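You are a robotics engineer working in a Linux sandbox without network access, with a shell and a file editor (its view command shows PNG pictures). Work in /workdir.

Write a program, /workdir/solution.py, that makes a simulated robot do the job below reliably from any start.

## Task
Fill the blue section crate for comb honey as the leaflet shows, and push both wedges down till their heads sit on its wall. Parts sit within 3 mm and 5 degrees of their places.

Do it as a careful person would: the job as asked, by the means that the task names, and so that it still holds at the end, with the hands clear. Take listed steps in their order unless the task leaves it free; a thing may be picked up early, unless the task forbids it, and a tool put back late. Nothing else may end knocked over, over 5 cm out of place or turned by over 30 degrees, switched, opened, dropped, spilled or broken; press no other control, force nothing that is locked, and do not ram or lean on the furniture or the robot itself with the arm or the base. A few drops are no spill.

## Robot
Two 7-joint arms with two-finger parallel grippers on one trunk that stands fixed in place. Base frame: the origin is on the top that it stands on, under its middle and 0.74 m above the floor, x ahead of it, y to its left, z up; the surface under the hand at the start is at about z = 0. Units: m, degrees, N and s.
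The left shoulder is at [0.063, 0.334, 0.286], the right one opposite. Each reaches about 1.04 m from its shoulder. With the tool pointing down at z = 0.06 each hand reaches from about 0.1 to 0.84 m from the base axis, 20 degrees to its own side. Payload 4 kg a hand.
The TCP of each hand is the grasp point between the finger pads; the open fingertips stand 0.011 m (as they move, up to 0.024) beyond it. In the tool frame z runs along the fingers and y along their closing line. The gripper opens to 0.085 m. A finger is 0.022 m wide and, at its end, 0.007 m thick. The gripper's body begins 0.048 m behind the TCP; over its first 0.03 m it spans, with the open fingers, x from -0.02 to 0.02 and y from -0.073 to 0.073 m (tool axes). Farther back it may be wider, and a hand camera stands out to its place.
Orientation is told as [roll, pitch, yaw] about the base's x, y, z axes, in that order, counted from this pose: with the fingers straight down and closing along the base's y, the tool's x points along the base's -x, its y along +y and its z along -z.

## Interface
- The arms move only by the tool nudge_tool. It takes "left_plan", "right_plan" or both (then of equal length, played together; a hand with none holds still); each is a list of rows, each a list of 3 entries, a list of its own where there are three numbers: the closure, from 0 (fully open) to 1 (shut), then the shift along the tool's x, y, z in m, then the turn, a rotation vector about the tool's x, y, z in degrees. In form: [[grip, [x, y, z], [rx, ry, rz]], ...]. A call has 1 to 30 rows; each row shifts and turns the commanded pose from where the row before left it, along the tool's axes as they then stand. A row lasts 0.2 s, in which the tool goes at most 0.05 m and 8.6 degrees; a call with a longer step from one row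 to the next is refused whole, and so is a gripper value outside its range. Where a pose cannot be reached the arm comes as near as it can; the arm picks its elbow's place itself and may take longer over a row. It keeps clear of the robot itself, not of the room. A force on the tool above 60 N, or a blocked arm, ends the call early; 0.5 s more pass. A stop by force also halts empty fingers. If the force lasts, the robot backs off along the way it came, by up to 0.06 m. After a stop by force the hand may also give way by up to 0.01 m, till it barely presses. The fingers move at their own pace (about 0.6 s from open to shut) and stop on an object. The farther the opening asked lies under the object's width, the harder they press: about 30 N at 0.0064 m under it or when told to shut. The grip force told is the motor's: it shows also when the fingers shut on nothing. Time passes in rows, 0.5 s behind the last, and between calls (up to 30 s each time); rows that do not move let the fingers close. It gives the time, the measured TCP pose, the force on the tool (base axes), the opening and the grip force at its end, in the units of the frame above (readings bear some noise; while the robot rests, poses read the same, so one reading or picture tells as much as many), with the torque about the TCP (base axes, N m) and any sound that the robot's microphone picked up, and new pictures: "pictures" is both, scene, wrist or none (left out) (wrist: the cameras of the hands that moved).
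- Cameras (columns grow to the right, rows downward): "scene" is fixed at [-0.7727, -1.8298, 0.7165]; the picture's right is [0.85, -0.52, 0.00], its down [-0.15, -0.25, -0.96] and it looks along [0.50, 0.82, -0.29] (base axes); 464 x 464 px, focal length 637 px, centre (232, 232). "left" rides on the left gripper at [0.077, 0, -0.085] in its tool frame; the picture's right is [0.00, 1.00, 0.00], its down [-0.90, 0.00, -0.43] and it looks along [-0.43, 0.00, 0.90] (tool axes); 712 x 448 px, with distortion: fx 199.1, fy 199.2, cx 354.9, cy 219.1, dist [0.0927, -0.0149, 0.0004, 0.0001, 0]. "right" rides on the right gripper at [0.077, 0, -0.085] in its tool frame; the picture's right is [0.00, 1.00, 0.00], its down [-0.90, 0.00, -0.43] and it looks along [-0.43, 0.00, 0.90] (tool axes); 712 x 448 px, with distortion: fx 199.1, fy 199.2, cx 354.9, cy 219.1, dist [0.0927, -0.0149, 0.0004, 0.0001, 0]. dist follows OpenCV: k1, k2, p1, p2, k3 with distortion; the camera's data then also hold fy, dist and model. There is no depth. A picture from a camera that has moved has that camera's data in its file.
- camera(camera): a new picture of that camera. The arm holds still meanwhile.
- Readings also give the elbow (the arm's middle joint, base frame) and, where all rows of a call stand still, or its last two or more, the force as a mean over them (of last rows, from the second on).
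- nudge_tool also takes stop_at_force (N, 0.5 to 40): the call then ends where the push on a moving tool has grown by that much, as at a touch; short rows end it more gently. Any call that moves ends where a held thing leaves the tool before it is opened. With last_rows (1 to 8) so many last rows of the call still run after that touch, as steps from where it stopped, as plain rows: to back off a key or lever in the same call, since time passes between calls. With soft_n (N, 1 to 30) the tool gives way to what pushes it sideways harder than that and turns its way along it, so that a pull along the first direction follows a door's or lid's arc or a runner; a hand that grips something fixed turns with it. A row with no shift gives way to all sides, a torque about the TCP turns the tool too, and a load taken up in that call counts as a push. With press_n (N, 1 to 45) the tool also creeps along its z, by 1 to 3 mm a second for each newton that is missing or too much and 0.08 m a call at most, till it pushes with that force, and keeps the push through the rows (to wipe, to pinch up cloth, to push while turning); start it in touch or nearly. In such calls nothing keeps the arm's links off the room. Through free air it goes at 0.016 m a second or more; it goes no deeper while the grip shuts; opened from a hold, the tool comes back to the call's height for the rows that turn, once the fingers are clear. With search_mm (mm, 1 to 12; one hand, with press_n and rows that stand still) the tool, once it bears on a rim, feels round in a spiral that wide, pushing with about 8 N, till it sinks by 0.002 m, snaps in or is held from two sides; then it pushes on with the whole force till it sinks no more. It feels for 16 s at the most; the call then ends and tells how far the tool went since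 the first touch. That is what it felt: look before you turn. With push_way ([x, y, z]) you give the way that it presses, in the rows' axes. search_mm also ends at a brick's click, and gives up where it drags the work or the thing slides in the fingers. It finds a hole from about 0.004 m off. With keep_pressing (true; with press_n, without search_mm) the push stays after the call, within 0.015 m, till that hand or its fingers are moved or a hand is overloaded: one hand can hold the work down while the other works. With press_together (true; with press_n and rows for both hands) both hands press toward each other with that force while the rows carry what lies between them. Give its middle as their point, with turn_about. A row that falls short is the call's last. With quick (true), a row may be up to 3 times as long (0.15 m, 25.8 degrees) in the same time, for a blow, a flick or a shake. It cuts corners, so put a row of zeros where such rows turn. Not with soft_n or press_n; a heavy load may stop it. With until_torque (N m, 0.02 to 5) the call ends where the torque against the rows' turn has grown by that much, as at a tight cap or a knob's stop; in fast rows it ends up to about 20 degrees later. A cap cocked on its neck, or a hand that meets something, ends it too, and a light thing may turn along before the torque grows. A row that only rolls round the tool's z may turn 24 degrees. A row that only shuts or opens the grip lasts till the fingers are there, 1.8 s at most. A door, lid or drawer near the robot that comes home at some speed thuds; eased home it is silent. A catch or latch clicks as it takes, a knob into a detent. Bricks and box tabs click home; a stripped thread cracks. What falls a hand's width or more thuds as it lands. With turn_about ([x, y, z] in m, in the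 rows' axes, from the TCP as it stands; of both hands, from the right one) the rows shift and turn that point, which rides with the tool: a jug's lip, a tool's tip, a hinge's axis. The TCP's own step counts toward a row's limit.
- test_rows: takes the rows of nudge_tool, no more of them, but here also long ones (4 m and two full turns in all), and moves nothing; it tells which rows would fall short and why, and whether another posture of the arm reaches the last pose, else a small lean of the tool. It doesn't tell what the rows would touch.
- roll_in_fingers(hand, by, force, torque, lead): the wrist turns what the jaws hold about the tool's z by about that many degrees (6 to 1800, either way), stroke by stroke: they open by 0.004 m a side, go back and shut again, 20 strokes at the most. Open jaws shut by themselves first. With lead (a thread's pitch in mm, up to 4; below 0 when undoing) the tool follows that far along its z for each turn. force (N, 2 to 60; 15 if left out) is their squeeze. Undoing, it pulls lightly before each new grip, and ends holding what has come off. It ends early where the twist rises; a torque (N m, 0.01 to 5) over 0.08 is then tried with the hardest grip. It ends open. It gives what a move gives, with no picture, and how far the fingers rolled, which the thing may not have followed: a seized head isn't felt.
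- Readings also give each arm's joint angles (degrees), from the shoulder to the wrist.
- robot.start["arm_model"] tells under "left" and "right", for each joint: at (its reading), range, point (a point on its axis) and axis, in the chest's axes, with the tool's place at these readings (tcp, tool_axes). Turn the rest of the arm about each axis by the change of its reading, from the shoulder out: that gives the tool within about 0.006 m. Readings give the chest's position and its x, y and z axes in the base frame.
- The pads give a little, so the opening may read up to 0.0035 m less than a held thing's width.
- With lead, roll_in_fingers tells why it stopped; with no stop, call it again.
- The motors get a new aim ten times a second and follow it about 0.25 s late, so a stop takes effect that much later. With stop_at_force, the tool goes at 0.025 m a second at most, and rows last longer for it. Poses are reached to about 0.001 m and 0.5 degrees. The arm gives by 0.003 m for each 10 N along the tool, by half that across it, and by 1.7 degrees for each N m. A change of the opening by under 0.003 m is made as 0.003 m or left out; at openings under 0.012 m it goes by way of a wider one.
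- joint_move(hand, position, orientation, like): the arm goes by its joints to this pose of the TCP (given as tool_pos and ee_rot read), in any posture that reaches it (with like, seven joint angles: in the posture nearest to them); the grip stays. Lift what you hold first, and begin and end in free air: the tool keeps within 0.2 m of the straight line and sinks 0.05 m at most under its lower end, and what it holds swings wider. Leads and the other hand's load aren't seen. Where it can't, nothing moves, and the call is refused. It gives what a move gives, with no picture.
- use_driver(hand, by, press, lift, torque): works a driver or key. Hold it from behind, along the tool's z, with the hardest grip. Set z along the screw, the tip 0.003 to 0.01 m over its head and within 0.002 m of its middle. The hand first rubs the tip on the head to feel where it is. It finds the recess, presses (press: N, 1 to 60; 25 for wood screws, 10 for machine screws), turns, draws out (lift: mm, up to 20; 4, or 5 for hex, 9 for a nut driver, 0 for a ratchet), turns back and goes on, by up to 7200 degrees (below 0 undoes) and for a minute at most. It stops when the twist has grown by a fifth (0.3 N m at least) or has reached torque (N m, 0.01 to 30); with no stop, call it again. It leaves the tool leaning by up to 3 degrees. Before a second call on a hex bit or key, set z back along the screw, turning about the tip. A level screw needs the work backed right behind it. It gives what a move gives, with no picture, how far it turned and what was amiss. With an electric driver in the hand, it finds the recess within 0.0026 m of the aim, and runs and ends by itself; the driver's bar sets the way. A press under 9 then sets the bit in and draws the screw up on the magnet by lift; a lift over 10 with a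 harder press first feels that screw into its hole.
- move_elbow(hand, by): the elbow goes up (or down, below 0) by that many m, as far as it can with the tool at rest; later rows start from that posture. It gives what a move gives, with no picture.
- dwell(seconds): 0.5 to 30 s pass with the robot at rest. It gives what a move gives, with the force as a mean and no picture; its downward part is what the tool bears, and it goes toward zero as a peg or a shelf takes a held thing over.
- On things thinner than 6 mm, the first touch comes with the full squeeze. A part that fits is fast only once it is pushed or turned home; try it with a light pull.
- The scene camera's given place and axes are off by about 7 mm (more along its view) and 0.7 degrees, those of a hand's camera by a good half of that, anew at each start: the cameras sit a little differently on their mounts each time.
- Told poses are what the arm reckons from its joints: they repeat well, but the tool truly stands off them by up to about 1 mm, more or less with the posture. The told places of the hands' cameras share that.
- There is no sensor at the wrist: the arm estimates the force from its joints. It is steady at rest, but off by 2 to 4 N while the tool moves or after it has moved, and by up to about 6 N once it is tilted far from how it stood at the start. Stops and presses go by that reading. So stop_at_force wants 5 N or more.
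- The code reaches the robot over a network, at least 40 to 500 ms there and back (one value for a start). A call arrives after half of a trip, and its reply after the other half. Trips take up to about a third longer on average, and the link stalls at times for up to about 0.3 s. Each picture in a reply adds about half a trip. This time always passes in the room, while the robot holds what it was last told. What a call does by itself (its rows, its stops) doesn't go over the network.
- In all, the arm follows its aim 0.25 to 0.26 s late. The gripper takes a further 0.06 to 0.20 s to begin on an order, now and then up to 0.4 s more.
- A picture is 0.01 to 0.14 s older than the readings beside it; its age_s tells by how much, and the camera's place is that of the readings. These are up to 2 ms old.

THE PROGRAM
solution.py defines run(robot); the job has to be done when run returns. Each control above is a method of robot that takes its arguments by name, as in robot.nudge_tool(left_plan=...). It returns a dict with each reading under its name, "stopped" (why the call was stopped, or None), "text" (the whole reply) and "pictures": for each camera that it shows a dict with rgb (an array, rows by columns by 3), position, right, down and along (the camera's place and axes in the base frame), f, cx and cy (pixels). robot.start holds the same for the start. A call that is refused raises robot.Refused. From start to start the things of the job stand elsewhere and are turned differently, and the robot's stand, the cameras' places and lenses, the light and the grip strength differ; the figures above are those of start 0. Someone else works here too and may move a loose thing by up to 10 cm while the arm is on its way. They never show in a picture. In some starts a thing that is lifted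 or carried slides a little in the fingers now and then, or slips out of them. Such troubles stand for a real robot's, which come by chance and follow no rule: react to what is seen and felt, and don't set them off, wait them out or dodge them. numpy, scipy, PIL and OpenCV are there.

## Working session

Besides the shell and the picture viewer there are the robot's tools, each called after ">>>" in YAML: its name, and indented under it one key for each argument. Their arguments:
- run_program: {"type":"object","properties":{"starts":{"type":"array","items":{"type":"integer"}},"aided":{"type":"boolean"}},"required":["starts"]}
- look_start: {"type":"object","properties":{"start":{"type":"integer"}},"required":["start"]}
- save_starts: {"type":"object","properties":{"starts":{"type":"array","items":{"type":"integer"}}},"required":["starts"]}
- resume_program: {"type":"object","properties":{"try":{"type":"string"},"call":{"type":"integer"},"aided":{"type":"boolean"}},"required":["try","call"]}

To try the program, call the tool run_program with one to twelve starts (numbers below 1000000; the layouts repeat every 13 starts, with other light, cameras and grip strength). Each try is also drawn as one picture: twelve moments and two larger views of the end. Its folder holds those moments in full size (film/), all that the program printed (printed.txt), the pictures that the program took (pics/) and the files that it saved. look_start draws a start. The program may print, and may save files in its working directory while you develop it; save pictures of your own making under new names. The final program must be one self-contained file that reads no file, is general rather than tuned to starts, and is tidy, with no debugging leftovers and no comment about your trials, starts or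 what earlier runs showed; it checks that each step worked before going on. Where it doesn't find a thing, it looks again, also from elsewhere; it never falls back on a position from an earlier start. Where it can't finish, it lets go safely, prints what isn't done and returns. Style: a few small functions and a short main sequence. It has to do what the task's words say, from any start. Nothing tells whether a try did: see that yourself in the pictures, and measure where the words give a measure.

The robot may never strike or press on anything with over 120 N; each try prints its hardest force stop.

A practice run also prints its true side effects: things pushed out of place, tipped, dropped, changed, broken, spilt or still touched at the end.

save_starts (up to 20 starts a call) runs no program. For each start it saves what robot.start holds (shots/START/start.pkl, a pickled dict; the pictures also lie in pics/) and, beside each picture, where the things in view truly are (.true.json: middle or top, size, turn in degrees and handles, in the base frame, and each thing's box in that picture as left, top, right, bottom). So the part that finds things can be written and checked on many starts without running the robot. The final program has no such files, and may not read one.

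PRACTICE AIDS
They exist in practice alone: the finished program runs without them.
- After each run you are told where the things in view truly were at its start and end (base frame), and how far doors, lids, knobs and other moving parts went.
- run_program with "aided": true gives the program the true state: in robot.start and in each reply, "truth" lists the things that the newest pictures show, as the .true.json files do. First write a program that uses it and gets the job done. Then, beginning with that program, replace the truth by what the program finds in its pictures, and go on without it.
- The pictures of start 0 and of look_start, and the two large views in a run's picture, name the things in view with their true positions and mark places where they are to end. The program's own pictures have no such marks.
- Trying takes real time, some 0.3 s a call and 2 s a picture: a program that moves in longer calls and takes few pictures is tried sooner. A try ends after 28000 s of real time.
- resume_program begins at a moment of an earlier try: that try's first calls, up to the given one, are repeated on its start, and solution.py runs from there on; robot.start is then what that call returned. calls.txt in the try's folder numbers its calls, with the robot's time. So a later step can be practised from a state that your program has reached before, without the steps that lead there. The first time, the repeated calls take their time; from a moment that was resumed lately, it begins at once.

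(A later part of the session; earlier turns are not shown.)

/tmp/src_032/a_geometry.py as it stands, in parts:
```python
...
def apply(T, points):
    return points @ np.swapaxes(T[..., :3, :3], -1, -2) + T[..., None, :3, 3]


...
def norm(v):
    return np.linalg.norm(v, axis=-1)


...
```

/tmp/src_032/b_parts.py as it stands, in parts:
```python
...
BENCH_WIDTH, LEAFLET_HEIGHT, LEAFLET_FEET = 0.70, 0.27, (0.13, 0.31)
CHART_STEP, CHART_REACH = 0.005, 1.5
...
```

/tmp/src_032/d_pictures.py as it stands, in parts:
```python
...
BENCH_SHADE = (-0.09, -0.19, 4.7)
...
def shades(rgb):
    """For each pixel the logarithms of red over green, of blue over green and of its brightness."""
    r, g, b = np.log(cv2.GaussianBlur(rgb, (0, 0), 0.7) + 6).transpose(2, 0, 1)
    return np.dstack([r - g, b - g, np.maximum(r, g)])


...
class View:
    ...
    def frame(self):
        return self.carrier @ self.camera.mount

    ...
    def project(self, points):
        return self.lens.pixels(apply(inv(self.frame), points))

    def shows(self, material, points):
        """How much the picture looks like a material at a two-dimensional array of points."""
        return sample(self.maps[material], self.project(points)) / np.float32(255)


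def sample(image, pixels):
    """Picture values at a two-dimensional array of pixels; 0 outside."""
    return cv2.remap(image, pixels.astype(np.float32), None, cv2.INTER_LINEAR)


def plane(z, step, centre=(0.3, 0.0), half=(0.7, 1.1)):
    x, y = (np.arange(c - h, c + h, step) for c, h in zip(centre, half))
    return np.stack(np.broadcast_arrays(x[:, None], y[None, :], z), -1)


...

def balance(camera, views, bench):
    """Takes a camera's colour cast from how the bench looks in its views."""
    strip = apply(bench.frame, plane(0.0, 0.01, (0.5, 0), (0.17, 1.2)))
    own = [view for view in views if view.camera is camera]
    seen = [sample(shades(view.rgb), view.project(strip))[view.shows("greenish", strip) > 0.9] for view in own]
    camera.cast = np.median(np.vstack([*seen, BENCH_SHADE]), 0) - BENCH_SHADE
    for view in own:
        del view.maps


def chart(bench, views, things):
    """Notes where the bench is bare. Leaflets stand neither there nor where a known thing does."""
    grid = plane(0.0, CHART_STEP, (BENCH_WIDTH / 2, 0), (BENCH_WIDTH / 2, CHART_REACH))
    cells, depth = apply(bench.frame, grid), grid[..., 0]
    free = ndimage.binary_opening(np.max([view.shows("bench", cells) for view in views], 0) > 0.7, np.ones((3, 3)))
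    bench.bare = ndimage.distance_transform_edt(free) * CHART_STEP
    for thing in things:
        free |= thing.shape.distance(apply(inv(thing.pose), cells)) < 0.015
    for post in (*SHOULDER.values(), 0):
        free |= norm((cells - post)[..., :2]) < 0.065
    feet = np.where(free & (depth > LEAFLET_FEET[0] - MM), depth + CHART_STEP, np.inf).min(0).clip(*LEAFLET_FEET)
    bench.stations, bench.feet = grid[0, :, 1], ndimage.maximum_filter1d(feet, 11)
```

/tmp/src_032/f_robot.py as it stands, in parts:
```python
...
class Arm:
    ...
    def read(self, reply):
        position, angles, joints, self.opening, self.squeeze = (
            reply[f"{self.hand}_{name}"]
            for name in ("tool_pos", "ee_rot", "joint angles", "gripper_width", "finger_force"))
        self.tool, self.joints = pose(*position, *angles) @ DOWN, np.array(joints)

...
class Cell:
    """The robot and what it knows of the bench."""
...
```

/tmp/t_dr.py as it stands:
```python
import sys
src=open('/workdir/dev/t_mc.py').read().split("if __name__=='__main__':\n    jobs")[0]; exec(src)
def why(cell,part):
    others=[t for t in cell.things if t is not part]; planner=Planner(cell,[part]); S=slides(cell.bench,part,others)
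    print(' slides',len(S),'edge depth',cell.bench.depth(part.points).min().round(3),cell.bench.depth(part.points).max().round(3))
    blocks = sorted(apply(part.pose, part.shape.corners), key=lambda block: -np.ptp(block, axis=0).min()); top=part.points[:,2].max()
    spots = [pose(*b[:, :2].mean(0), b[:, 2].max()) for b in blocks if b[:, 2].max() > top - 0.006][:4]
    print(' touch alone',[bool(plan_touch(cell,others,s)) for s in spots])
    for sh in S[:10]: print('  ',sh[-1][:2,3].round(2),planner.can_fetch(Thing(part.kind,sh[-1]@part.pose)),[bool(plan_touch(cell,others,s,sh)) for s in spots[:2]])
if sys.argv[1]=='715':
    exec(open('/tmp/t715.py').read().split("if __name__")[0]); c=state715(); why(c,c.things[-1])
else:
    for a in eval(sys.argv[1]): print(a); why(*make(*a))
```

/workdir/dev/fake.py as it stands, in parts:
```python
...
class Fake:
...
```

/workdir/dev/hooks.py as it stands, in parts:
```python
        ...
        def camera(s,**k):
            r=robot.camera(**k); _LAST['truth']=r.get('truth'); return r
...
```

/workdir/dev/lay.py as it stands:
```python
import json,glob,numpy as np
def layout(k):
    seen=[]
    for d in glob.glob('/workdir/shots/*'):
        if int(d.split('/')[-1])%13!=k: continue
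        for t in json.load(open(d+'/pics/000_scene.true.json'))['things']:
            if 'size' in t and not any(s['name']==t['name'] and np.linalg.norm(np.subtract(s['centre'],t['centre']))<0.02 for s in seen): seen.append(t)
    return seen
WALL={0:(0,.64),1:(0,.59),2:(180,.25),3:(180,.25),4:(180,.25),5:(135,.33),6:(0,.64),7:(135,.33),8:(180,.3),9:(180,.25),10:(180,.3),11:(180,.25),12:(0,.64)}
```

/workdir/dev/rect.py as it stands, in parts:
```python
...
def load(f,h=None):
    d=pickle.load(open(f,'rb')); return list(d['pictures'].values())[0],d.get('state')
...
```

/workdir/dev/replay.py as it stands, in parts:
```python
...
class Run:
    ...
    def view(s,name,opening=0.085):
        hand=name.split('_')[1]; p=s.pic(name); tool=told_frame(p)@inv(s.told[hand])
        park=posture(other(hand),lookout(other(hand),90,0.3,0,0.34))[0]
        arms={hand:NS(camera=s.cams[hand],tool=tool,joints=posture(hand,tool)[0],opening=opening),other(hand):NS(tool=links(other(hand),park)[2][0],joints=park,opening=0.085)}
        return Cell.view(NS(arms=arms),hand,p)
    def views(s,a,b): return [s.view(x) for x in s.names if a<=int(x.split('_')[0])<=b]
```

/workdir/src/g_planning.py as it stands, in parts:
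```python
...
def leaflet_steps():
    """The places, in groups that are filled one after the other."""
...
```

View /workdir/runs/033_start715/film.png

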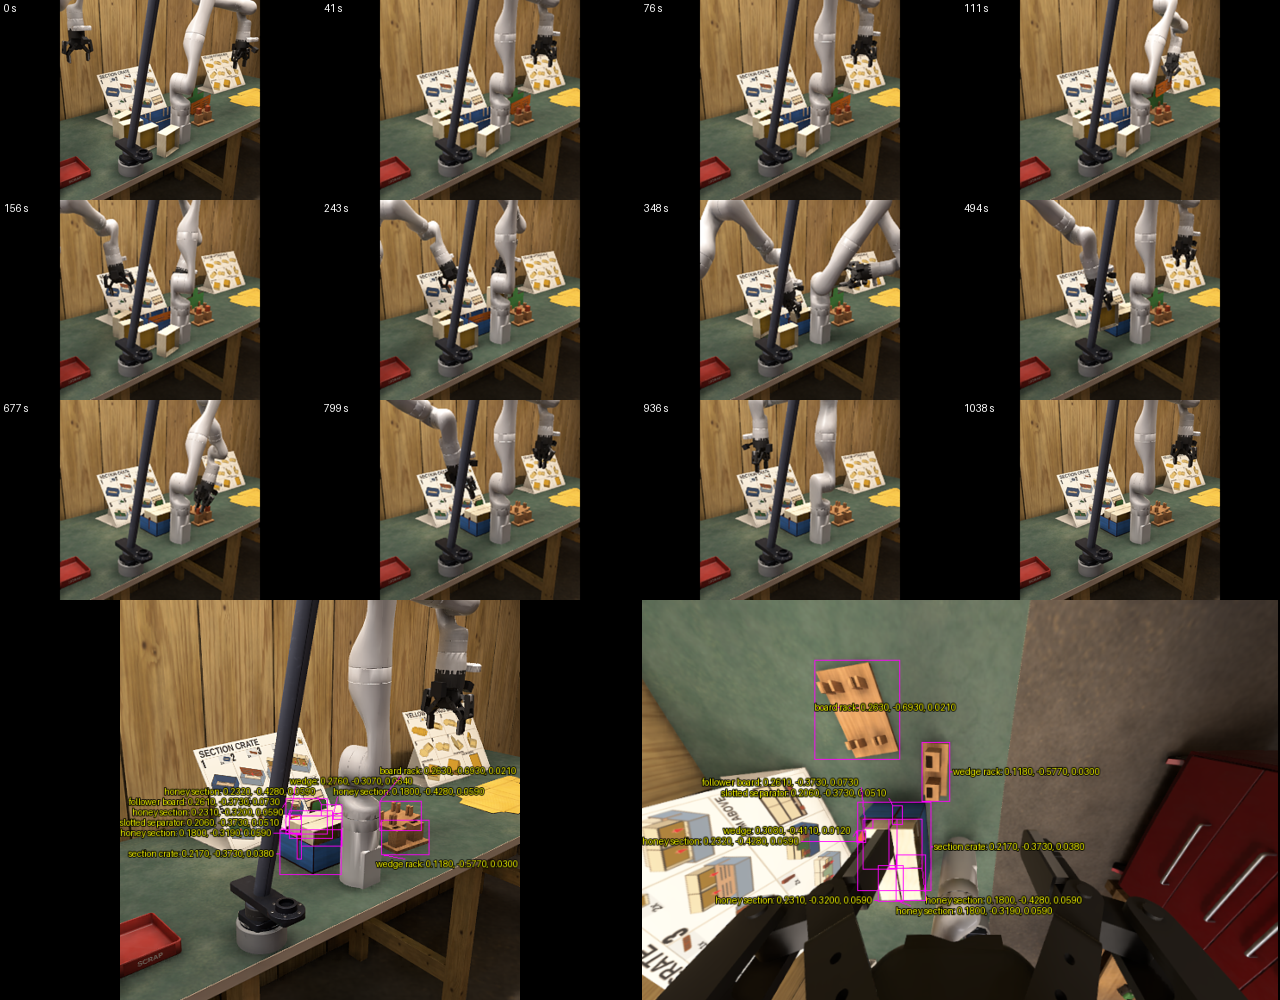

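```bash
cd /workdir; ls runs/033_start715/pics | grep png | sed -n '445,495p' | tr '\n' ' '; wc -l runs/033_start715/calls.txt; cat dev/mont.py
```

```text
517 runs/033_start715/calls.txt
import sys,pickle,cv2,numpy as np
def load(f):
    if f.endswith('.pkl'):
        d=pickle.load(open(f,'rb')); p=list(d['pictures'].values())[0] if 'pictures' in d else d
        return p['rgb'][...,::-1].copy()
    return cv2.imread(f)
if __name__=='__main__':
    out=sys.argv[1]; cols=int(sys.argv[2]); sc=float(sys.argv[3]); 
    ims=[]
    for f in sys.argv[4:]:
        im=load(f)
        if sc<0: im=im[::-1,::-1].copy()
        im=cv2.resize(im,None,fx=abs(sc),fy=abs(sc),interpolation=cv2.INTER_CUBIC if abs(sc)>1 else cv2.INTER_AREA)
        cv2.putText(im,f.split('/')[-1],(3,14),0,0.5,(255,0,255),1); ims.append(im)
    H=max(i.shape[0] for i in ims);W=max(i.shape[1] for i in ims)
    ims=[np.pad(i,((0,H-i.shape[0]),(0,W-i.shape[1]),(0,0))) for i in ims]
    while len(ims)%cols: ims.append(np.zeros_like(ims[0]))
    cv2.imwrite(out,np.vstack([np.hstack(ims[i:i+cols]) for i in range(0,len(ims),cols)]))
```

```bash
cd /workdir; export OMP_NUM_THREADS=1; cat dev/lib.py | head -20; cat dev/t_520.py | head -30; cat > /tmp/t_ch.py <<'E'
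exec(open('/workdir/dev/replay.py').read())
R=Run('033_start715'); cell=R.cell; print(len(R.names),R.names[-50:]); print({h:c.cast for h,c in R.cams.items()})
V=R.views(445,491); b=cell.bench
grid = plane(0.0, CHART_STEP, (BENCH_WIDTH / 2, 0), (BENCH_WIDTH / 2, CHART_REACH)); cells=apply(b.frame,grid)
out=[]
for vs in (R.first,V[-9:]):
  for m in ('bench','greenish'):
    out.append(np.uint8(255*np.max([v.shows(m,cells) for v in vs],0)))
cv2.imwrite('/tmp/m.png',cv2.resize(np.vstack(out),None,fx=2,fy=2))
cv2.imwrite('/tmp/m2.png',np.vstack([np.hstack([v.rgb[...,::-1] for v in V[-9:][i:i+2]]) for i in (0,2,4)]))
print(b.frame)
E
time python3 /tmp/t_ch.py
```

```text
import glob,pickle,sys,json
sys.path.insert(0,'/workdir/dev')
for f in sorted(glob.glob('/workdir/src/*.py')): exec(compile(open(f).read(),f,'exec'))
from lay import layout,WALL
np.set_printoptions(precision=3,suppress=True,linewidth=200)
from types import SimpleNamespace as NS
K={'section crate':'crate','honey section':'section','slotted separator':'separator','follower board':'follower','wedge':'wedge','wedge rack':'wedge rack','board rack':'board rack'}
def true_things(s):
    return [Thing(K[t['name']],pose(t['centre'][0],t['centre'][1],t['foot_top_z'][0],yaw=t['yaw'])) for t in layout(s%13) if K.get(t['name']) in SHAPES]
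def load_run(run,which=None,told=False):
    """views of a run, rebuilt offline"""
    fs=sorted(glob.glob(f'/workdir/runs/{run}/v*.pkl')); cams={}; views=[]
    for i,f in enumerate(fs):
        if i>2 and which is not None and i not in which: continue
        d=pickle.load(open(f,'rb')); n=d['name']
        if n not in cams: cams[n]=Camera(d['picture'],np.eye(4) if n=='scene' else d['arms'][n]['tool'])
        if which is not None and i not in which: continue
        c=NS(arms={h:NS(camera=cams.get(h),**a) for h,a in d['arms'].items()},scene_camera=cams.get('scene'))
        v=Cell.view(c,n,d['picture']); v.d=d; v.n=i; v.name=n
        if told and n!='scene': v.carrier=told_frame(d['picture'])@inv(cams[n].mount)
exec(open('/workdir/dev/t_state.py').read().split("if sys.argv[0]")[0])
def true_cell(s):
    st=pickle.load(open(f'/workdir/shots/{s}/start.pkl','rb')); cell=Cell(Fake(st),leaflet_steps())
    park_both(cell); cell.things=true_things(s)
    cell.bench=Bench(*pickle.load(open(sorted(glob.glob(f'/workdir/dev/bench{s%13}_*'))[0],'rb')))
    cell.bench.bare=np.full((140,600),0.1)
    return cell
if __name__=='__main__':
  cell=true_cell(0)
  cell.things=[t for t in cell.things if t.kind not in('section','separator')]
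  cell.crate.pose=pose(0.215,-0.373,0,yaw=91)
  P=cell.places
  for p in P[:4]: cell.pack(p,p.pose)
  t=Thing('section',pose(0.267,-0.311,0.075,yaw=-91)); cell.things.append(t)
  print(story(cell))
157 ['365_left', '368_right', '369_left', '374_right', '375_left', '385_right', '388_right', '403_right', '404_left', '407_right', '408_left', '412_right', '413_left', '416_right', '417_left', '422_right', '423_left', '432_right', '435_right', '445_left', '448_right', '454_left', '461_right', '464_right', '467_right', '470_right', '473_right', '476_right', '482_right', '485_right', '488_right', '491_right', '497_left', '499_right', '505_left', '513_right', '516_right', '519_right', '522_right', '526_right', '529_right', '535_right', '537_left', '543_left', '551_right', '554_right', '557_right', '560_right', '563_right', '566_right']
{'left': array([ 0.011,  0.013, -0.116]), 'right': array([0., 0., 0.])}
[[-1.    -0.     0.     0.645]
 [ 0.    -1.     0.     0.   ]
 [ 0.     0.     1.     0.   ]
 [ 0.     0.     0.     1.   ]][ WARN:0@2.910] global loadsave.cpp:1063 imwrite_ Unsupported depth image for selected encoder is fallbacked to CV_8U.

real	0m3.161s
user	0m2.822s
sys	0m0.263s
```

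View /tmp/m2.png

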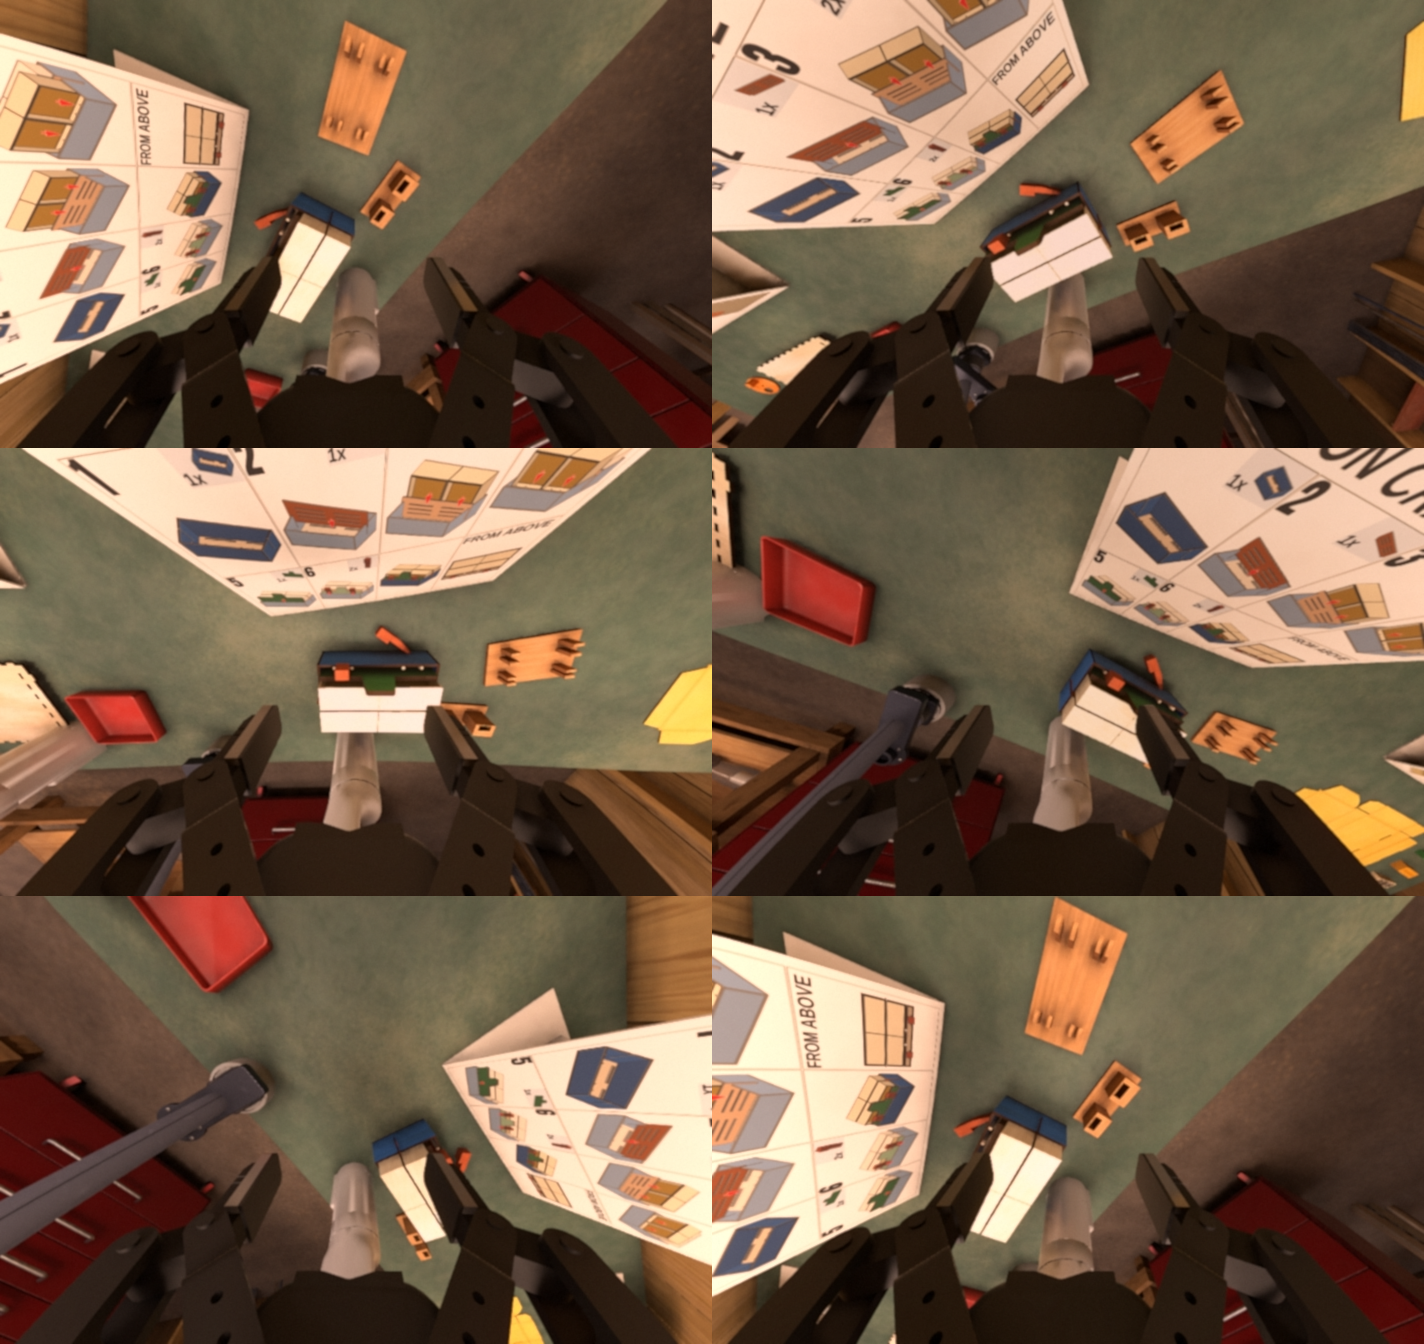

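View /tmp/m.png

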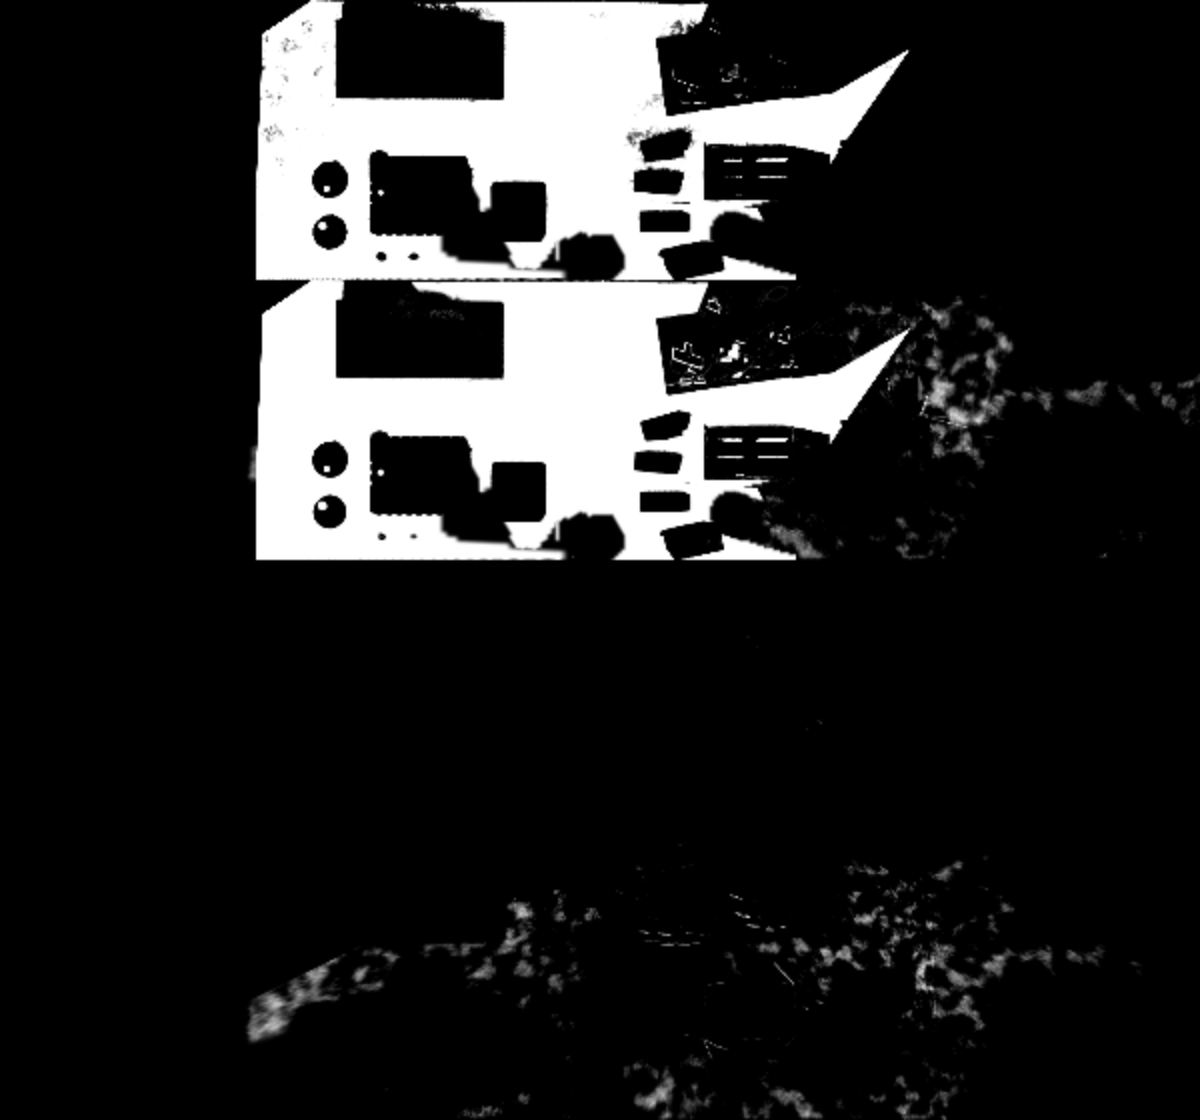

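```bash
cd /workdir; export OMP_NUM_THREADS=1; ls runs | sed 's/_.*//' | uniq -c | tail -12; cat > /tmp/t_bal.py <<'E'
exec(open('/workdir/dev/replay.py').read())
from multiprocessing import Pool
calibrate=lambda *a:None
def mode(camera,views,bench):
    strip = apply(bench.frame, plane(0.0, 0.01, (0.5, 0), (0.17, 1.2)))
    own = [view for view in views if view.camera is camera]
    seen=np.vstack([sample(shades(v.rgb), v.project(strip))[(sample(v.free,v.project(strip))>0.99)&(norm(strip-v.frame[:3,3])<0.8)] for v in own])
    some=seen[::len(seen)//300+1]
    like=(np.abs(some[:,None]-seen)<(0.05,0.05,0.4)).all(-1)
    best=like[like.sum(1).argmax()]
    return np.median(seen[best],0)-BENCH_SHADE,best.mean(),len(seen),np.median(seen,0)-BENCH_SHADE
def one(run):
    try:
        R=Run(run); o=run
        for h,c in R.cams.items():
            m,f,n,md=mode(c,R.first,R.cell.bench); o+=f' | {c.cast.round(2)} {m.round(2)} {f:.2f} {n} {md.round(2)}'+(' <<<' if np.abs(m-c.cast)[:2].max()>0.03 else '')
        return o
    except Exception as e: return run+' '+repr(e)
if __name__=='__main__':
    runs=[r for r in sorted(os.listdir('/workdir/runs')) if r[:3] in sys.argv[1:]]
    with Pool(2) as p:
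        for l in p.imap(one,runs): print(l,flush=True)
E
time python3 /tmp/t_bal.py 027 029 030 032 033 2>&1 | sed 's/  */ /g'
```

```text
      9 022
      9 023
     10 024
      2 025
      2 026
     10 027
     10 028
     10 029
      8 030
      6 031
     10 032
     12 033
027_start520 | [-0.04 0.04 -0.33] [-0.04 0.04 -0.33] 0.50 6659 [-0.01 0.04 -0.29] | [-0.04 0.04 0.01] [-0.04 0.04 0.02] 0.51 17668 [-0.02 0.04 0. ]
027_start521 | [-0.02 0.06 -0.02] [-0.02 0.06 -0.01] 0.43 13707 [ 0. 0.05 -0. ] | [-0.01 0.01 -0.27] [-0.01 0.01 -0.26] 0.38 6679 [ 0.06 -0. -0.22]
027_start522 | [ 0. 0.05 -0.02] [ 0. 0.05 -0.02] 0.55 20865 [0.02 0.05 0. ] | [-0.08 0.1 0.13] [-0.09 0.12 0.13] 0.55 6865 [-0.07 0.12 0.16]
027_start523 | [-0.02 0.01 0.17] [-0.02 0.01 0.17] 0.53 8428 [-0. -0. 0.2] | [-0.01 0.03 0.12] [-0.01 0.03 0.13] 0.59 18641 [-0. 0.03 0.14]
027_start524 | [-0.03 0.02 0.29] [-0.03 0.02 0.29] 0.48 8441 [-0.01 0.02 0.34] | [-0.01 -0. 0.33] [-0.01 0. 0.34] 0.57 19103 [0. 0. 0.35]
027_start525 | [-0.04 0.01 -0.13] [-0.04 0.01 -0.13] 0.47 15990 [-0.02 0.01 -0.09] | [-0.03 0.02 0.28] [-0.03 0.02 0.26] 0.44 10343 [-0.01 0.02 0.28]
027_start526 | [-0. 0. 0.08] [-0. 0.01 0.08] 0.54 15450 [0.02 0.01 0.12] | [ 0.09 -0.08 -0.21] [ 0.13 -0.06 -0.17] 0.50 7744 [ 0.16 -0.07 -0.11] <<<
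027_start528 | [-0.13 0.08 -0.03] [-0.14 0.08 -0.04] 0.52 20348 [-0.12 0.08 -0.05] | [-0.05 0.05 0.08] [-0.06 0.05 0.08] 0.56 6256 [-0.03 0.05 0.1 ]
027_start529 | [-0.02 0.05 0.21] [-0.02 0.05 0.21] 0.50 6562 [0.01 0.04 0.26] | [-0.01 0.04 0.28] [-0.02 0.05 0.28] 0.61 20486 [-0.01 0.05 0.28]
027_start530 | [-0.03 0.01 0.33] [-0.03 0.01 0.33] 0.54 16524 [-0.01 0.01 0.33] | [-0.08 0.05 0.3 ] [-0.08 0.05 0.31] 0.60 7791 [-0.06 0.05 0.34]
029_start600 | [-0. 0. -0.01] [-0. 0. -0.] 0.54 21426 [0.01 0. 0.01] | [-0. 0.03 0.2 ] [-0. 0.03 0.2 ] 0.54 7147 [0.02 0.03 0.23]
029_start601 | [0. 0.03 0.04] [0. 0.03 0.04] 0.53 8375 [0.02 0.02 0.06] | [-0.07 0.08 0.11] [-0.07 0.09 0.11] 0.58 19302 [-0.06 0.09 0.12]
029_start602 | [-0.01 0.01 0.07] [-0.01 0.01 0.07] 0.56 8488 [ 0. -0. 0.1] | [-0.02 0.02 0.16] [-0.02 0.02 0.15] 0.58 19966 [-0.01 0.02 0.17]
029_start603 | [-0.05 0.03 -0.09] [-0.05 0.03 -0.09] 0.48 19567 [-0.02 0.03 -0.07] | [-0.01 -0. 0.11] [-0.01 -0. 0.09] 0.45 7877 [0.02 0. 0.12]
029_start604 | [-0.03 0. 0.04] [-0.03 0. 0.04] 0.51 14647 [-0. 0. 0.07] | [ 0.01 -0.03 -0.06] [ 0.01 -0.03 -0.06] 0.50 7456 [ 0.03 -0.04 -0.01]
029_start606 | [ 0.04 -0.01 0.07] [ 0.04 -0.01 0.08] 0.53 21658 [ 0.06 -0.01 0.09] | [ 0.06 -0.02 0.27] [ 0.06 -0.02 0.28] 0.57 5881 [ 0.08 -0.02 0.3 ]
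029_start607 | [ 0. -0.01 0.16] [ 0. -0. 0.15] 0.53 8572 [ 0.02 -0.01 0.18] | [-0.01 0.04 0.17] [-0.01 0.05 0.17] 0.60 18691 [-0. 0.05 0.18]
029_start608 | [-0. 0.01 0.18] [-0. 0. 0.19] 0.55 19726 [0.01 0. 0.21] | [0. 0.02 0.05] [-0. 0.02 0.05] 0.59 5715 [0.02 0.03 0.1 ]
029_start609 | [ 0.07 -0.03 0.13] [ 0.07 -0.04 0.14] 0.57 20081 [ 0.09 -0.04 0.15] | [ 0.03 -0.01 0.01] [ 0.03 -0.01 0.01] 0.54 9252 [ 0.05 -0.01 0.03]
029_start610 | [-0.01 0.01 0.01] [-0.01 0.02 -0. ] 0.59 4451 [0.01 0.01 0.06] | [ 0.02 -0.02 0.02] [ 0.02 -0.02 0.01] 0.52 20225 [ 0.03 -0.02 0.01]
030_start41 | [ 0.03 -0.03 0.17] [ 0.04 -0.03 0.18] 0.54 22809 [ 0.05 -0.03 0.19] | [0. 0.03 0.31] [0. 0.03 0.31] 0.50 7737 [0.03 0.03 0.35]
030_start42 | [ 0.02 -0.03 0.07] [ 0.02 -0.03 0.07] 0.53 8502 [ 0.04 -0.04 0.1 ] | [ 0.02 -0.02 0.24] [ 0.02 -0.02 0.25] 0.59 19353 [ 0.03 -0.02 0.26]
030_start43 | [-0.01 0.01 0.38] [-0.01 0.01 0.38] 0.56 6888 [ 0. -0.01 0.39] | [-0.05 0.05 0.35] [-0.05 0.05 0.35] 0.58 19409 [-0.04 0.06 0.36]
030_start44 | [-0.07 0.05 -0.23] [-0.07 0.06 -0.23] 0.47 18379 [-0.04 0.05 -0.2 ] | [-0.1 0.09 0.2 ] [-0.1 0.1 0.18] 0.45 7689 [-0.08 0.1 0.2 ]
030_start47 | [-0.01 0.04 -0.43] [-0.01 0.04 -0.44] 0.55 23326 [ 0.01 0.04 -0.43] | [-0.05 0.1 0.35] [-0.05 0.1 0.36] 0.53 4081 [-0.01 0.1 0.39]
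030_start48 | [-0.05 0.05 0.2 ] [-0.05 0.05 0.2 ] 0.53 8595 [-0.03 0.04 0.23] | [ 0.07 -0.01 0.08] [ 0.08 -0.01 0.1 ] 0.60 19932 [ 0.09 -0.01 0.11]
030_start50 | [-0.05 0.03 0.08] [-0.05 0.03 0.08] 0.56 21439 [-0.04 0.03 0.09] | [-0.02 -0.01 -0.02] [-0.03 -0.01 -0.01] 0.53 6913 [-0.01 -0.01 0.02]
030_start604 | [-0.03 0. 0.05] [-0.03 0. 0.05] 0.52 14833 [-0. 0. 0.07] | [ 0.01 -0.03 -0.07] [ 0.01 -0.03 -0.07] 0.50 7457 [ 0.03 -0.04 -0.02]
032_start700 | [ 0.06 -0.03 0.24] [ 0.07 -0.03 0.25] 0.58 21517 [ 0.08 -0.04 0.27] | [0.01 0.01 0.21] [0.01 0.01 0.21] 0.53 6857 [0.03 0.01 0.23]
032_start701 | [ 0.01 -0.01 -0.18] [ 0.01 -0.01 -0.19] 0.51 5524 [ 0.03 -0.01 -0.14] | [ 0.02 -0.03 0.11] [ 0.02 -0.03 0.1 ] 0.51 20295 [ 0.04 -0.04 0.1 ]
032_start702 | [ 0.01 -0. -0.01] [ 0.01 -0. -0.01] 0.51 6023 [ 0.04 -0. 0.05] | [-0.03 0.02 0.07] [-0.03 0.02 0.08] 0.52 17965 [-0.02 0.02 0.07]
032_start703 | [0.01 0.04 0.12] [0.01 0.04 0.12] 0.43 14213 [0.05 0.04 0.14] | [ 0.02 0.02 -0.12] [ 0.02 0.02 -0.12] 0.39 7045 [ 0.08 0.01 -0.04]
032_start704 | [ 0.01 -0.05 -0.18] [ 0.01 -0.05 -0.18] 0.53 20452 [ 0.03 -0.05 -0.14] | [ 0.01 -0.06 0.08] [ 0.01 -0.06 0.08] 0.54 6692 [ 0.04 -0.06 0.11]
032_start705 | [ 0.02 -0.03 0.1 ] [ 0.02 -0.03 0.09] 0.51 8504 [ 0.04 -0.04 0.13] | [ 0.01 -0.03 0.27] [ 0.01 -0.02 0.27] 0.58 19466 [ 0.02 -0.02 0.29]
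032_start706 | [ 0.02 -0.06 0.02] [ 0.02 -0.06 0.02] 0.57 7935 [ 0.03 -0.07 0.05] | [ 0. -0.03 0.12] [ 0. -0.03 0.12] 0.57 20426 [ 0.02 -0.03 0.14]
032_start707 | [ 0.03 -0.01 -0.03] [ 0.03 -0.01 -0.03] 0.49 19098 [ 0.05 -0.01 -0.01] | [-0.01 0.01 0.15] [-0.01 0.01 0.14] 0.37 7647 [0.02 0.02 0.18]
032_start708 | [ 0.04 -0.03 -0.07] [ 0.05 -0.03 -0.07] 0.52 15782 [ 0.07 -0.03 -0.04] | [ 0.03 -0.01 -0.07] [ 0.03 -0.01 -0.07] 0.48 7414 [ 0.06 -0.02 0.01]
032_start710 | [-0.02 -0.02 0.25] [-0.02 -0.02 0.25] 0.56 21810 [-0. -0.02 0.25] | [-0.07 0.02 0.31] [-0.07 0.02 0.31] 0.57 5609 [-0.05 0.03 0.33]
033_start711 | [ 0.01 -0. 0.09] [ 0.01 -0. 0.08] 0.52 8507 [ 0.03 -0.01 0.13] | [ 0.08 -0.04 0.06] [ 0.09 -0.04 0.14] 0.58 19363 [ 0.11 -0.03 0.17]
033_start712 | [-0.07 0.06 0.2 ] [-0.07 0.06 0.2 ] 0.55 17748 [-0.05 0.06 0.21] | [-0.07 0.07 0.12] [-0.07 0.07 0.12] 0.61 7548 [-0.05 0.07 0.15]
033_start713 | [ 0.04 -0.03 0.21] [ 0.04 -0.03 0.22] 0.57 22438 [ 0.05 -0.04 0.24] | [-0. -0. -0.04] [-0. -0. -0.04] 0.53 7435 [ 0.01 0. -0. ]
033_start714 | [ 0.01 0.03 -0.23] [ 0.01 0.04 -0.23] 0.53 5526 [ 0.03 0.03 -0.2 ] | [-0.03 0.01 -0.07] [-0.03 0.01 -0.08] 0.50 18824 [-0.01 0. -0.09]
033_start715 | [ 0.01 0.01 -0.11] [ 0.01 0.01 -0.11] 0.52 6267 [ 0.04 0.01 -0.05] | [ 0.04 -0.07 -0.06] [ 0.16 -0.08 0.04] 0.52 17981 [ 0.17 -0.08 0.05] <<<
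033_start716 | [-0.06 0.1 -0.05] [-0.06 0.1 -0.04] 0.43 14180 [-0.03 0.09 -0.04] | [-0.04 0.04 -0.37] [-0.04 0.04 -0.36] 0.41 6010 [ 0.02 0.03 -0.32]
033_start717 | [ 0.04 -0.06 0. ] [ 0.04 -0.05 -0. ] 0.54 22128 [ 0.06 -0.05 0.03] | [ 0.04 -0.03 -0.02] [ 0.04 -0.03 -0.02] 0.55 6848 [ 0.06 -0.02 0.01]
033_start718 | [-0.01 -0. 0.15] [-0.01 -0. 0.14] 0.53 8467 [ 0.01 -0.01 0.17] | [ 0.01 -0.01 0.09] [ 0.01 -0.01 0.1 ] 0.57 18998 [ 0.03 -0.01 0.11]
033_start719 | [ 0.03 -0.02 0.22] [ 0.03 -0.02 0.22] 0.55 8498 [ 0.05 -0.04 0.25] | [ 0.01 -0. 0.21] [0.01 0. 0.22] 0.57 18768 [0.02 0. 0.24]
033_start720 | [-0.01 -0.01 -0.19] [-0.01 -0.01 -0.2 ] 0.46 19634 [ 0.02 -0.01 -0.18] | [ 0.02 -0.03 0.18] [ 0.03 -0.03 0.17] 0.49 7676 [ 0.05 -0.03 0.18]
033_start721 | [-0. 0.03 -0.03] [-0. 0.03 -0.03] 0.51 15212 [0.02 0.03 0. ] | [ 0. -0.03 -0.21] [-0. -0.03 -0.22] 0.42 5855 [ 0.08 -0.04 -0.11]
033_start723 | [-0.07 0.06 -0.04] [-0.07 0.06 -0.04] 0.53 23816 [-0.06 0.06 -0.04] | [-0.05 0.1 0.14] [-0.06 0.11 0.12] 0.52 3987 [-0.02 0.11 0.14]
real	0m30.047s
user	0m53.684s
sys	0m4.167s
```

```bash
cd /workdir; export OMP_NUM_THREADS=1; python3 - <<'E'
import re
f='/workdir/src/d_pictures.py'; s=open(f).read()
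a=s.index('def balance('); b=s.index('def chart(')
s=s[:a]+'''def balance(camera, views, bench):
    """Takes a camera's colour cast from the commonest shade of the bench near it."""
    strip, seen = apply(bench.frame, plane(0.0, 0.01, (0.5, 0), (0.17, 1.2))), [BENCH_SHADE]
    for view in views:
        if view.camera is camera:
            pixels, near = view.project(strip), norm(strip - view.frame[:3, 3]) < 0.8
            seen.append(sample(shades(view.rgb), pixels)[near & (sample(view.free, pixels) > 0.99)])
            vars(view).pop("maps", None)
    casts = np.vstack(seen) - BENCH_SHADE
    casts = casts[(np.abs(casts) < (0.28, 0.22, 0.75)).all(1)]
    alike = (np.abs(casts[::len(casts) // 300 + 1, None] - casts) < (0.05, 0.05, 0.4)).all(-1)
    camera.cast = np.median(casts[alike[alike.sum(1).argmax()]], 0)


'''+s[b:]
open(f,'w').write(s)
E
rm /tmp/s715.pkl; time python3 /tmp/t715.py; python3 /tmp/t_ch.py 2>&1 | sed -n 2p; python3 /tmp/t_dr.py 715
```

```text
True
wedge [ 0.308 -0.41   0.015] -73 -68 15 109 -34 107 0.021912369824739708
STOP z126 r e10 w20 lean 20>20 | in l e16 w20 lean 50>40 46s
157 ['365_left', '368_right', '369_left', '374_right', '375_left', '385_right', '388_right', '403_right', '404_left', '407_right', '408_left', '412_right', '413_left', '416_right', '417_left', '422_right', '423_left', '432_right', '435_right', '445_left', '448_right', '454_left', '461_right', '464_right', '467_right', '470_right', '473_right', '476_right', '482_right', '485_right', '488_right', '491_right', '497_left', '499_right', '505_left', '513_right', '516_right', '519_right', '522_right', '526_right', '529_right', '535_right', '537_left', '543_left', '551_right', '554_right', '557_right', '560_right', '563_right', '566_right']
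 slides 10 edge depth 0.306 0.362
 touch alone [True, True]
   [ 0.03 -0.02] True [True, True]
   [ 0.04 -0.07] True [True, True]
   [0.03 0.02] True [True, True]
   [0.04 0.  ] True [False, True]
   [-0.   -0.13] True [True, True]
   [0.02 0.03] True [False, False]
   [ 0.02 -0.03] True [True, True]
   [-0.   -0.08] True [True, True]
   [0.   0.04] True [False, True]
   [-0.   -0.04] True [True, True]
real	0m54.958s
user	0m54.365s
sys	0m0.559s
```

```bash
cd /workdir; export OMP_NUM_THREADS=1; mkdir -p old/drag; cp src/g_planning.py src/h_job.py old/drag/; cp /tmp/src_032/g_planning.py /tmp/src_032/h_job.py src/; diff -rq src /tmp/src_032; ls shots | tr '\n' ' '; cat dev/t_wall.py; cat dev/fake.py | head -40; grep -n "WALL" dev/lay.py; grep -n "def start_of" -A3 dev/lib.py
```

```text
Files src/d_pictures.py and /tmp/src_032/d_pictures.py differ
0 1 10 11 12 13 14 15 16 17 18 19 2 20 21 22 23 24 25 26 27 28 29 3 30 31 32 33 34 35 36 37 38 4 40 43 44 46 47 5 53 56 57 59 6 60 66 69 70 72 73 8 9 exec(open('/workdir/dev/lib.py').read())
res={}
for d in glob.glob('/workdir/shots/*'):
    s=int(d.split('/')[-1]); st=pickle.load(open(d+'/start.pkl','rb'))
    w=find_wall([View(c,p) for c,p in st['pictures'].items()])
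    res.setdefault(s%13,[]).append(f'{s}:({np.degrees(np.arctan2(w[1],w[0])):.0f},{w[2]:.3f})')
for k in sorted(res): print(k,WALL[k],*res[k])
# kinematic stand-in for the robot, for offline checks of the planner
class Fake:
    class Refused(Exception): pass
    def __init__(s,start):
        s.start=start; s.st=dict(start); s.t=0
        s.T={h:pose(*start[h+'_tool_pos'],*start[h+'_ee_rot'])@DOWN for h in HANDS}
    def rep(s,h=None,q=None):
        if h:
            T=s.T[h]; s.st[h+'_tool_pos']=T[:3,3].tolist(); s.st[h+'_ee_rot']=Rotation.from_matrix((T@DOWN)[:3,:3]).as_euler('xyz',degrees=True).tolist()
            s.st[h+'_joint angles']=list(posture(h,T)[0] if q is None else q)
        s.st['time']=s.t; s.st['text']=''; return dict(s.st)
    def nudge_tool(s,**k):
        h='left' if 'left_plan' in k else 'right'; rows=k[h+'_plan']; assert 1<=len(rows)<=30
        for g,d,r in rows:
            assert norm(d)<=0.05 and norm(r)<=8.6,(d,r)
            s.T[h]=s.T[h]@twist(np.r_[d,np.radians(r)]); s.st[h+'_gripper_width']=0.085*(1-g); s.t+=0.2
        s.t+=0.7
        return s.rep(h)
    def test_rows(s,**k): return {'text':''}
    def joint_move(s,hand,position,orientation,like):
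        s.T[hand]=pose(*position,*orientation)@DOWN; s.t+=4; return s.rep(hand,like)
    def dwell(s,seconds): s.t+=seconds; return s.rep()
    def camera(s,camera): return {'pictures':{camera:s.start['pictures'][camera]}}
9:WALL={0:(0,.64),1:(0,.59),2:(180,.25),3:(180,.25),4:(180,.25),5:(135,.33),6:(0,.64),7:(135,.33),8:(180,.3),9:(180,.25),10:(180,.3),11:(180,.25),12:(0,.64)}
38:def start_of(run): return int(run.split('start')[1])
39-def load_view(run,n):
40-    """one view with the state it was taken in -> view, things, held"""
41-    import os
```

```bash
cd /workdir; export OMP_NUM_THREADS=1; cat > /tmp/t_cast.py <<'E'
exec(open('/workdir/dev/t_state.py').read().split("if sys.argv[0]")[0])
from multiprocessing import Pool
import copy,warnings; warnings.simplefilter('ignore')
def tint(p,u,v,l=0):
    p=dict(p); p['rgb']=np.uint8((p['rgb']*np.exp(np.array([u+l,l,v+l]))).clip(0,255)); return p
def err(b,s):
    a,d=WALL[s%13]; n=-b.frame[:2,0]; ang=(np.degrees(np.arctan2(n[1],n[0]))-a+180)%360-180
    return ang,b.frame[:2,3]@n-d
def one(s):
    st=pickle.load(open(f'/workdir/shots/{s}/start.pkl','rb')); o=f'{s:3d} L{s%13:2d} '
    for cams in ([],['scene'],['left'],['right'],['scene','left'],['scene','right'],['left','right'],['scene','left','right']):
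        for u,v in ((0.14,-0.08),(-0.12,0.11)) if cams else ((0,0),):
            t=dict(st); t['pictures']={n:tint(p,u,v) if n in cams else p for n,p in st['pictures'].items()}
            a,d=err(Cell(Fake(t),leaflet_steps()).bench,s); o+='   .   ' if abs(a)<6 and abs(d)<0.05 else f'{a:3.0f}/{d*100:<3.0f}'
        o+='|'
    return o
if __name__=='__main__':
    with Pool(2) as p:
        for l in p.imap(one,eval(sys.argv[1])): print(l,flush=True)
E
time python3 /tmp/t_cast.py "list(range(26))"
```

```text
  0 L 0    .   |   .      .   |   .      .   |   .      .   |   .      .   |   .      .   |   .      .   |   .      .   |
  1 L 1    .   |   .      .   |   .      .   |   .      .   |   .      .   |   .      .   |   .      .   |   .      .   |
  2 L 2    .   |   .      .   |   .      .   |   .      .   |   .      .   |   .      .   |   .      .   |   .      .   |
  3 L 3    .   |   .      .   |   .      .   |   .      .   |   .      .   |   .      .   |   .      .   |   .      .   |
  4 L 4    .   |   .      .   |   .      .   |   .      .   |   .      .   |   .      .   |   .      .   |   .      .   |
  5 L 5    .   |   .     1/-5 |   .      .   |   .      .   |   .     1/-5 |   .     1/-5 |   .      .   |   .     1/-5 |
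  6 L 6    .   |   .      .   |   .      .   |   .      .   |   .      .   |   .      .   |   .      .   |   .      .   |multiprocessing.pool.RemoteTraceback: 
"""
Traceback (most recent call last):
  File "/tmp/t_cast.py", line 10, in one
    st=pickle.load(open(f'/workdir/shots/{s}/start.pkl','rb')); o=f'{s:3d} L{s%13:2d} '
                   ~~~~^^^^^^^^^^^^^^^^^^^^^^^^^^^^^^^^^^^^^^
FileNotFoundError: [Errno 2] No such file or directory: '/workdir/shots/7/start.pkl'
"""

The above exception was the direct cause of the following exception:

Traceback (most recent call last):
  File "/tmp/t_cast.py", line 19, in <module>
    for l in p.imap(one,eval(sys.argv[1])): print(l,flush=True)
             ~~~~~~^^^^^^^^^^^^^^^^^^^^^^^
FileNotFoundError: [Errno 2] No such file or directory: '/workdir/shots/7/start.pkl'

real	0m12.215s
user	0m20.257s
sys	0m3.590s
```

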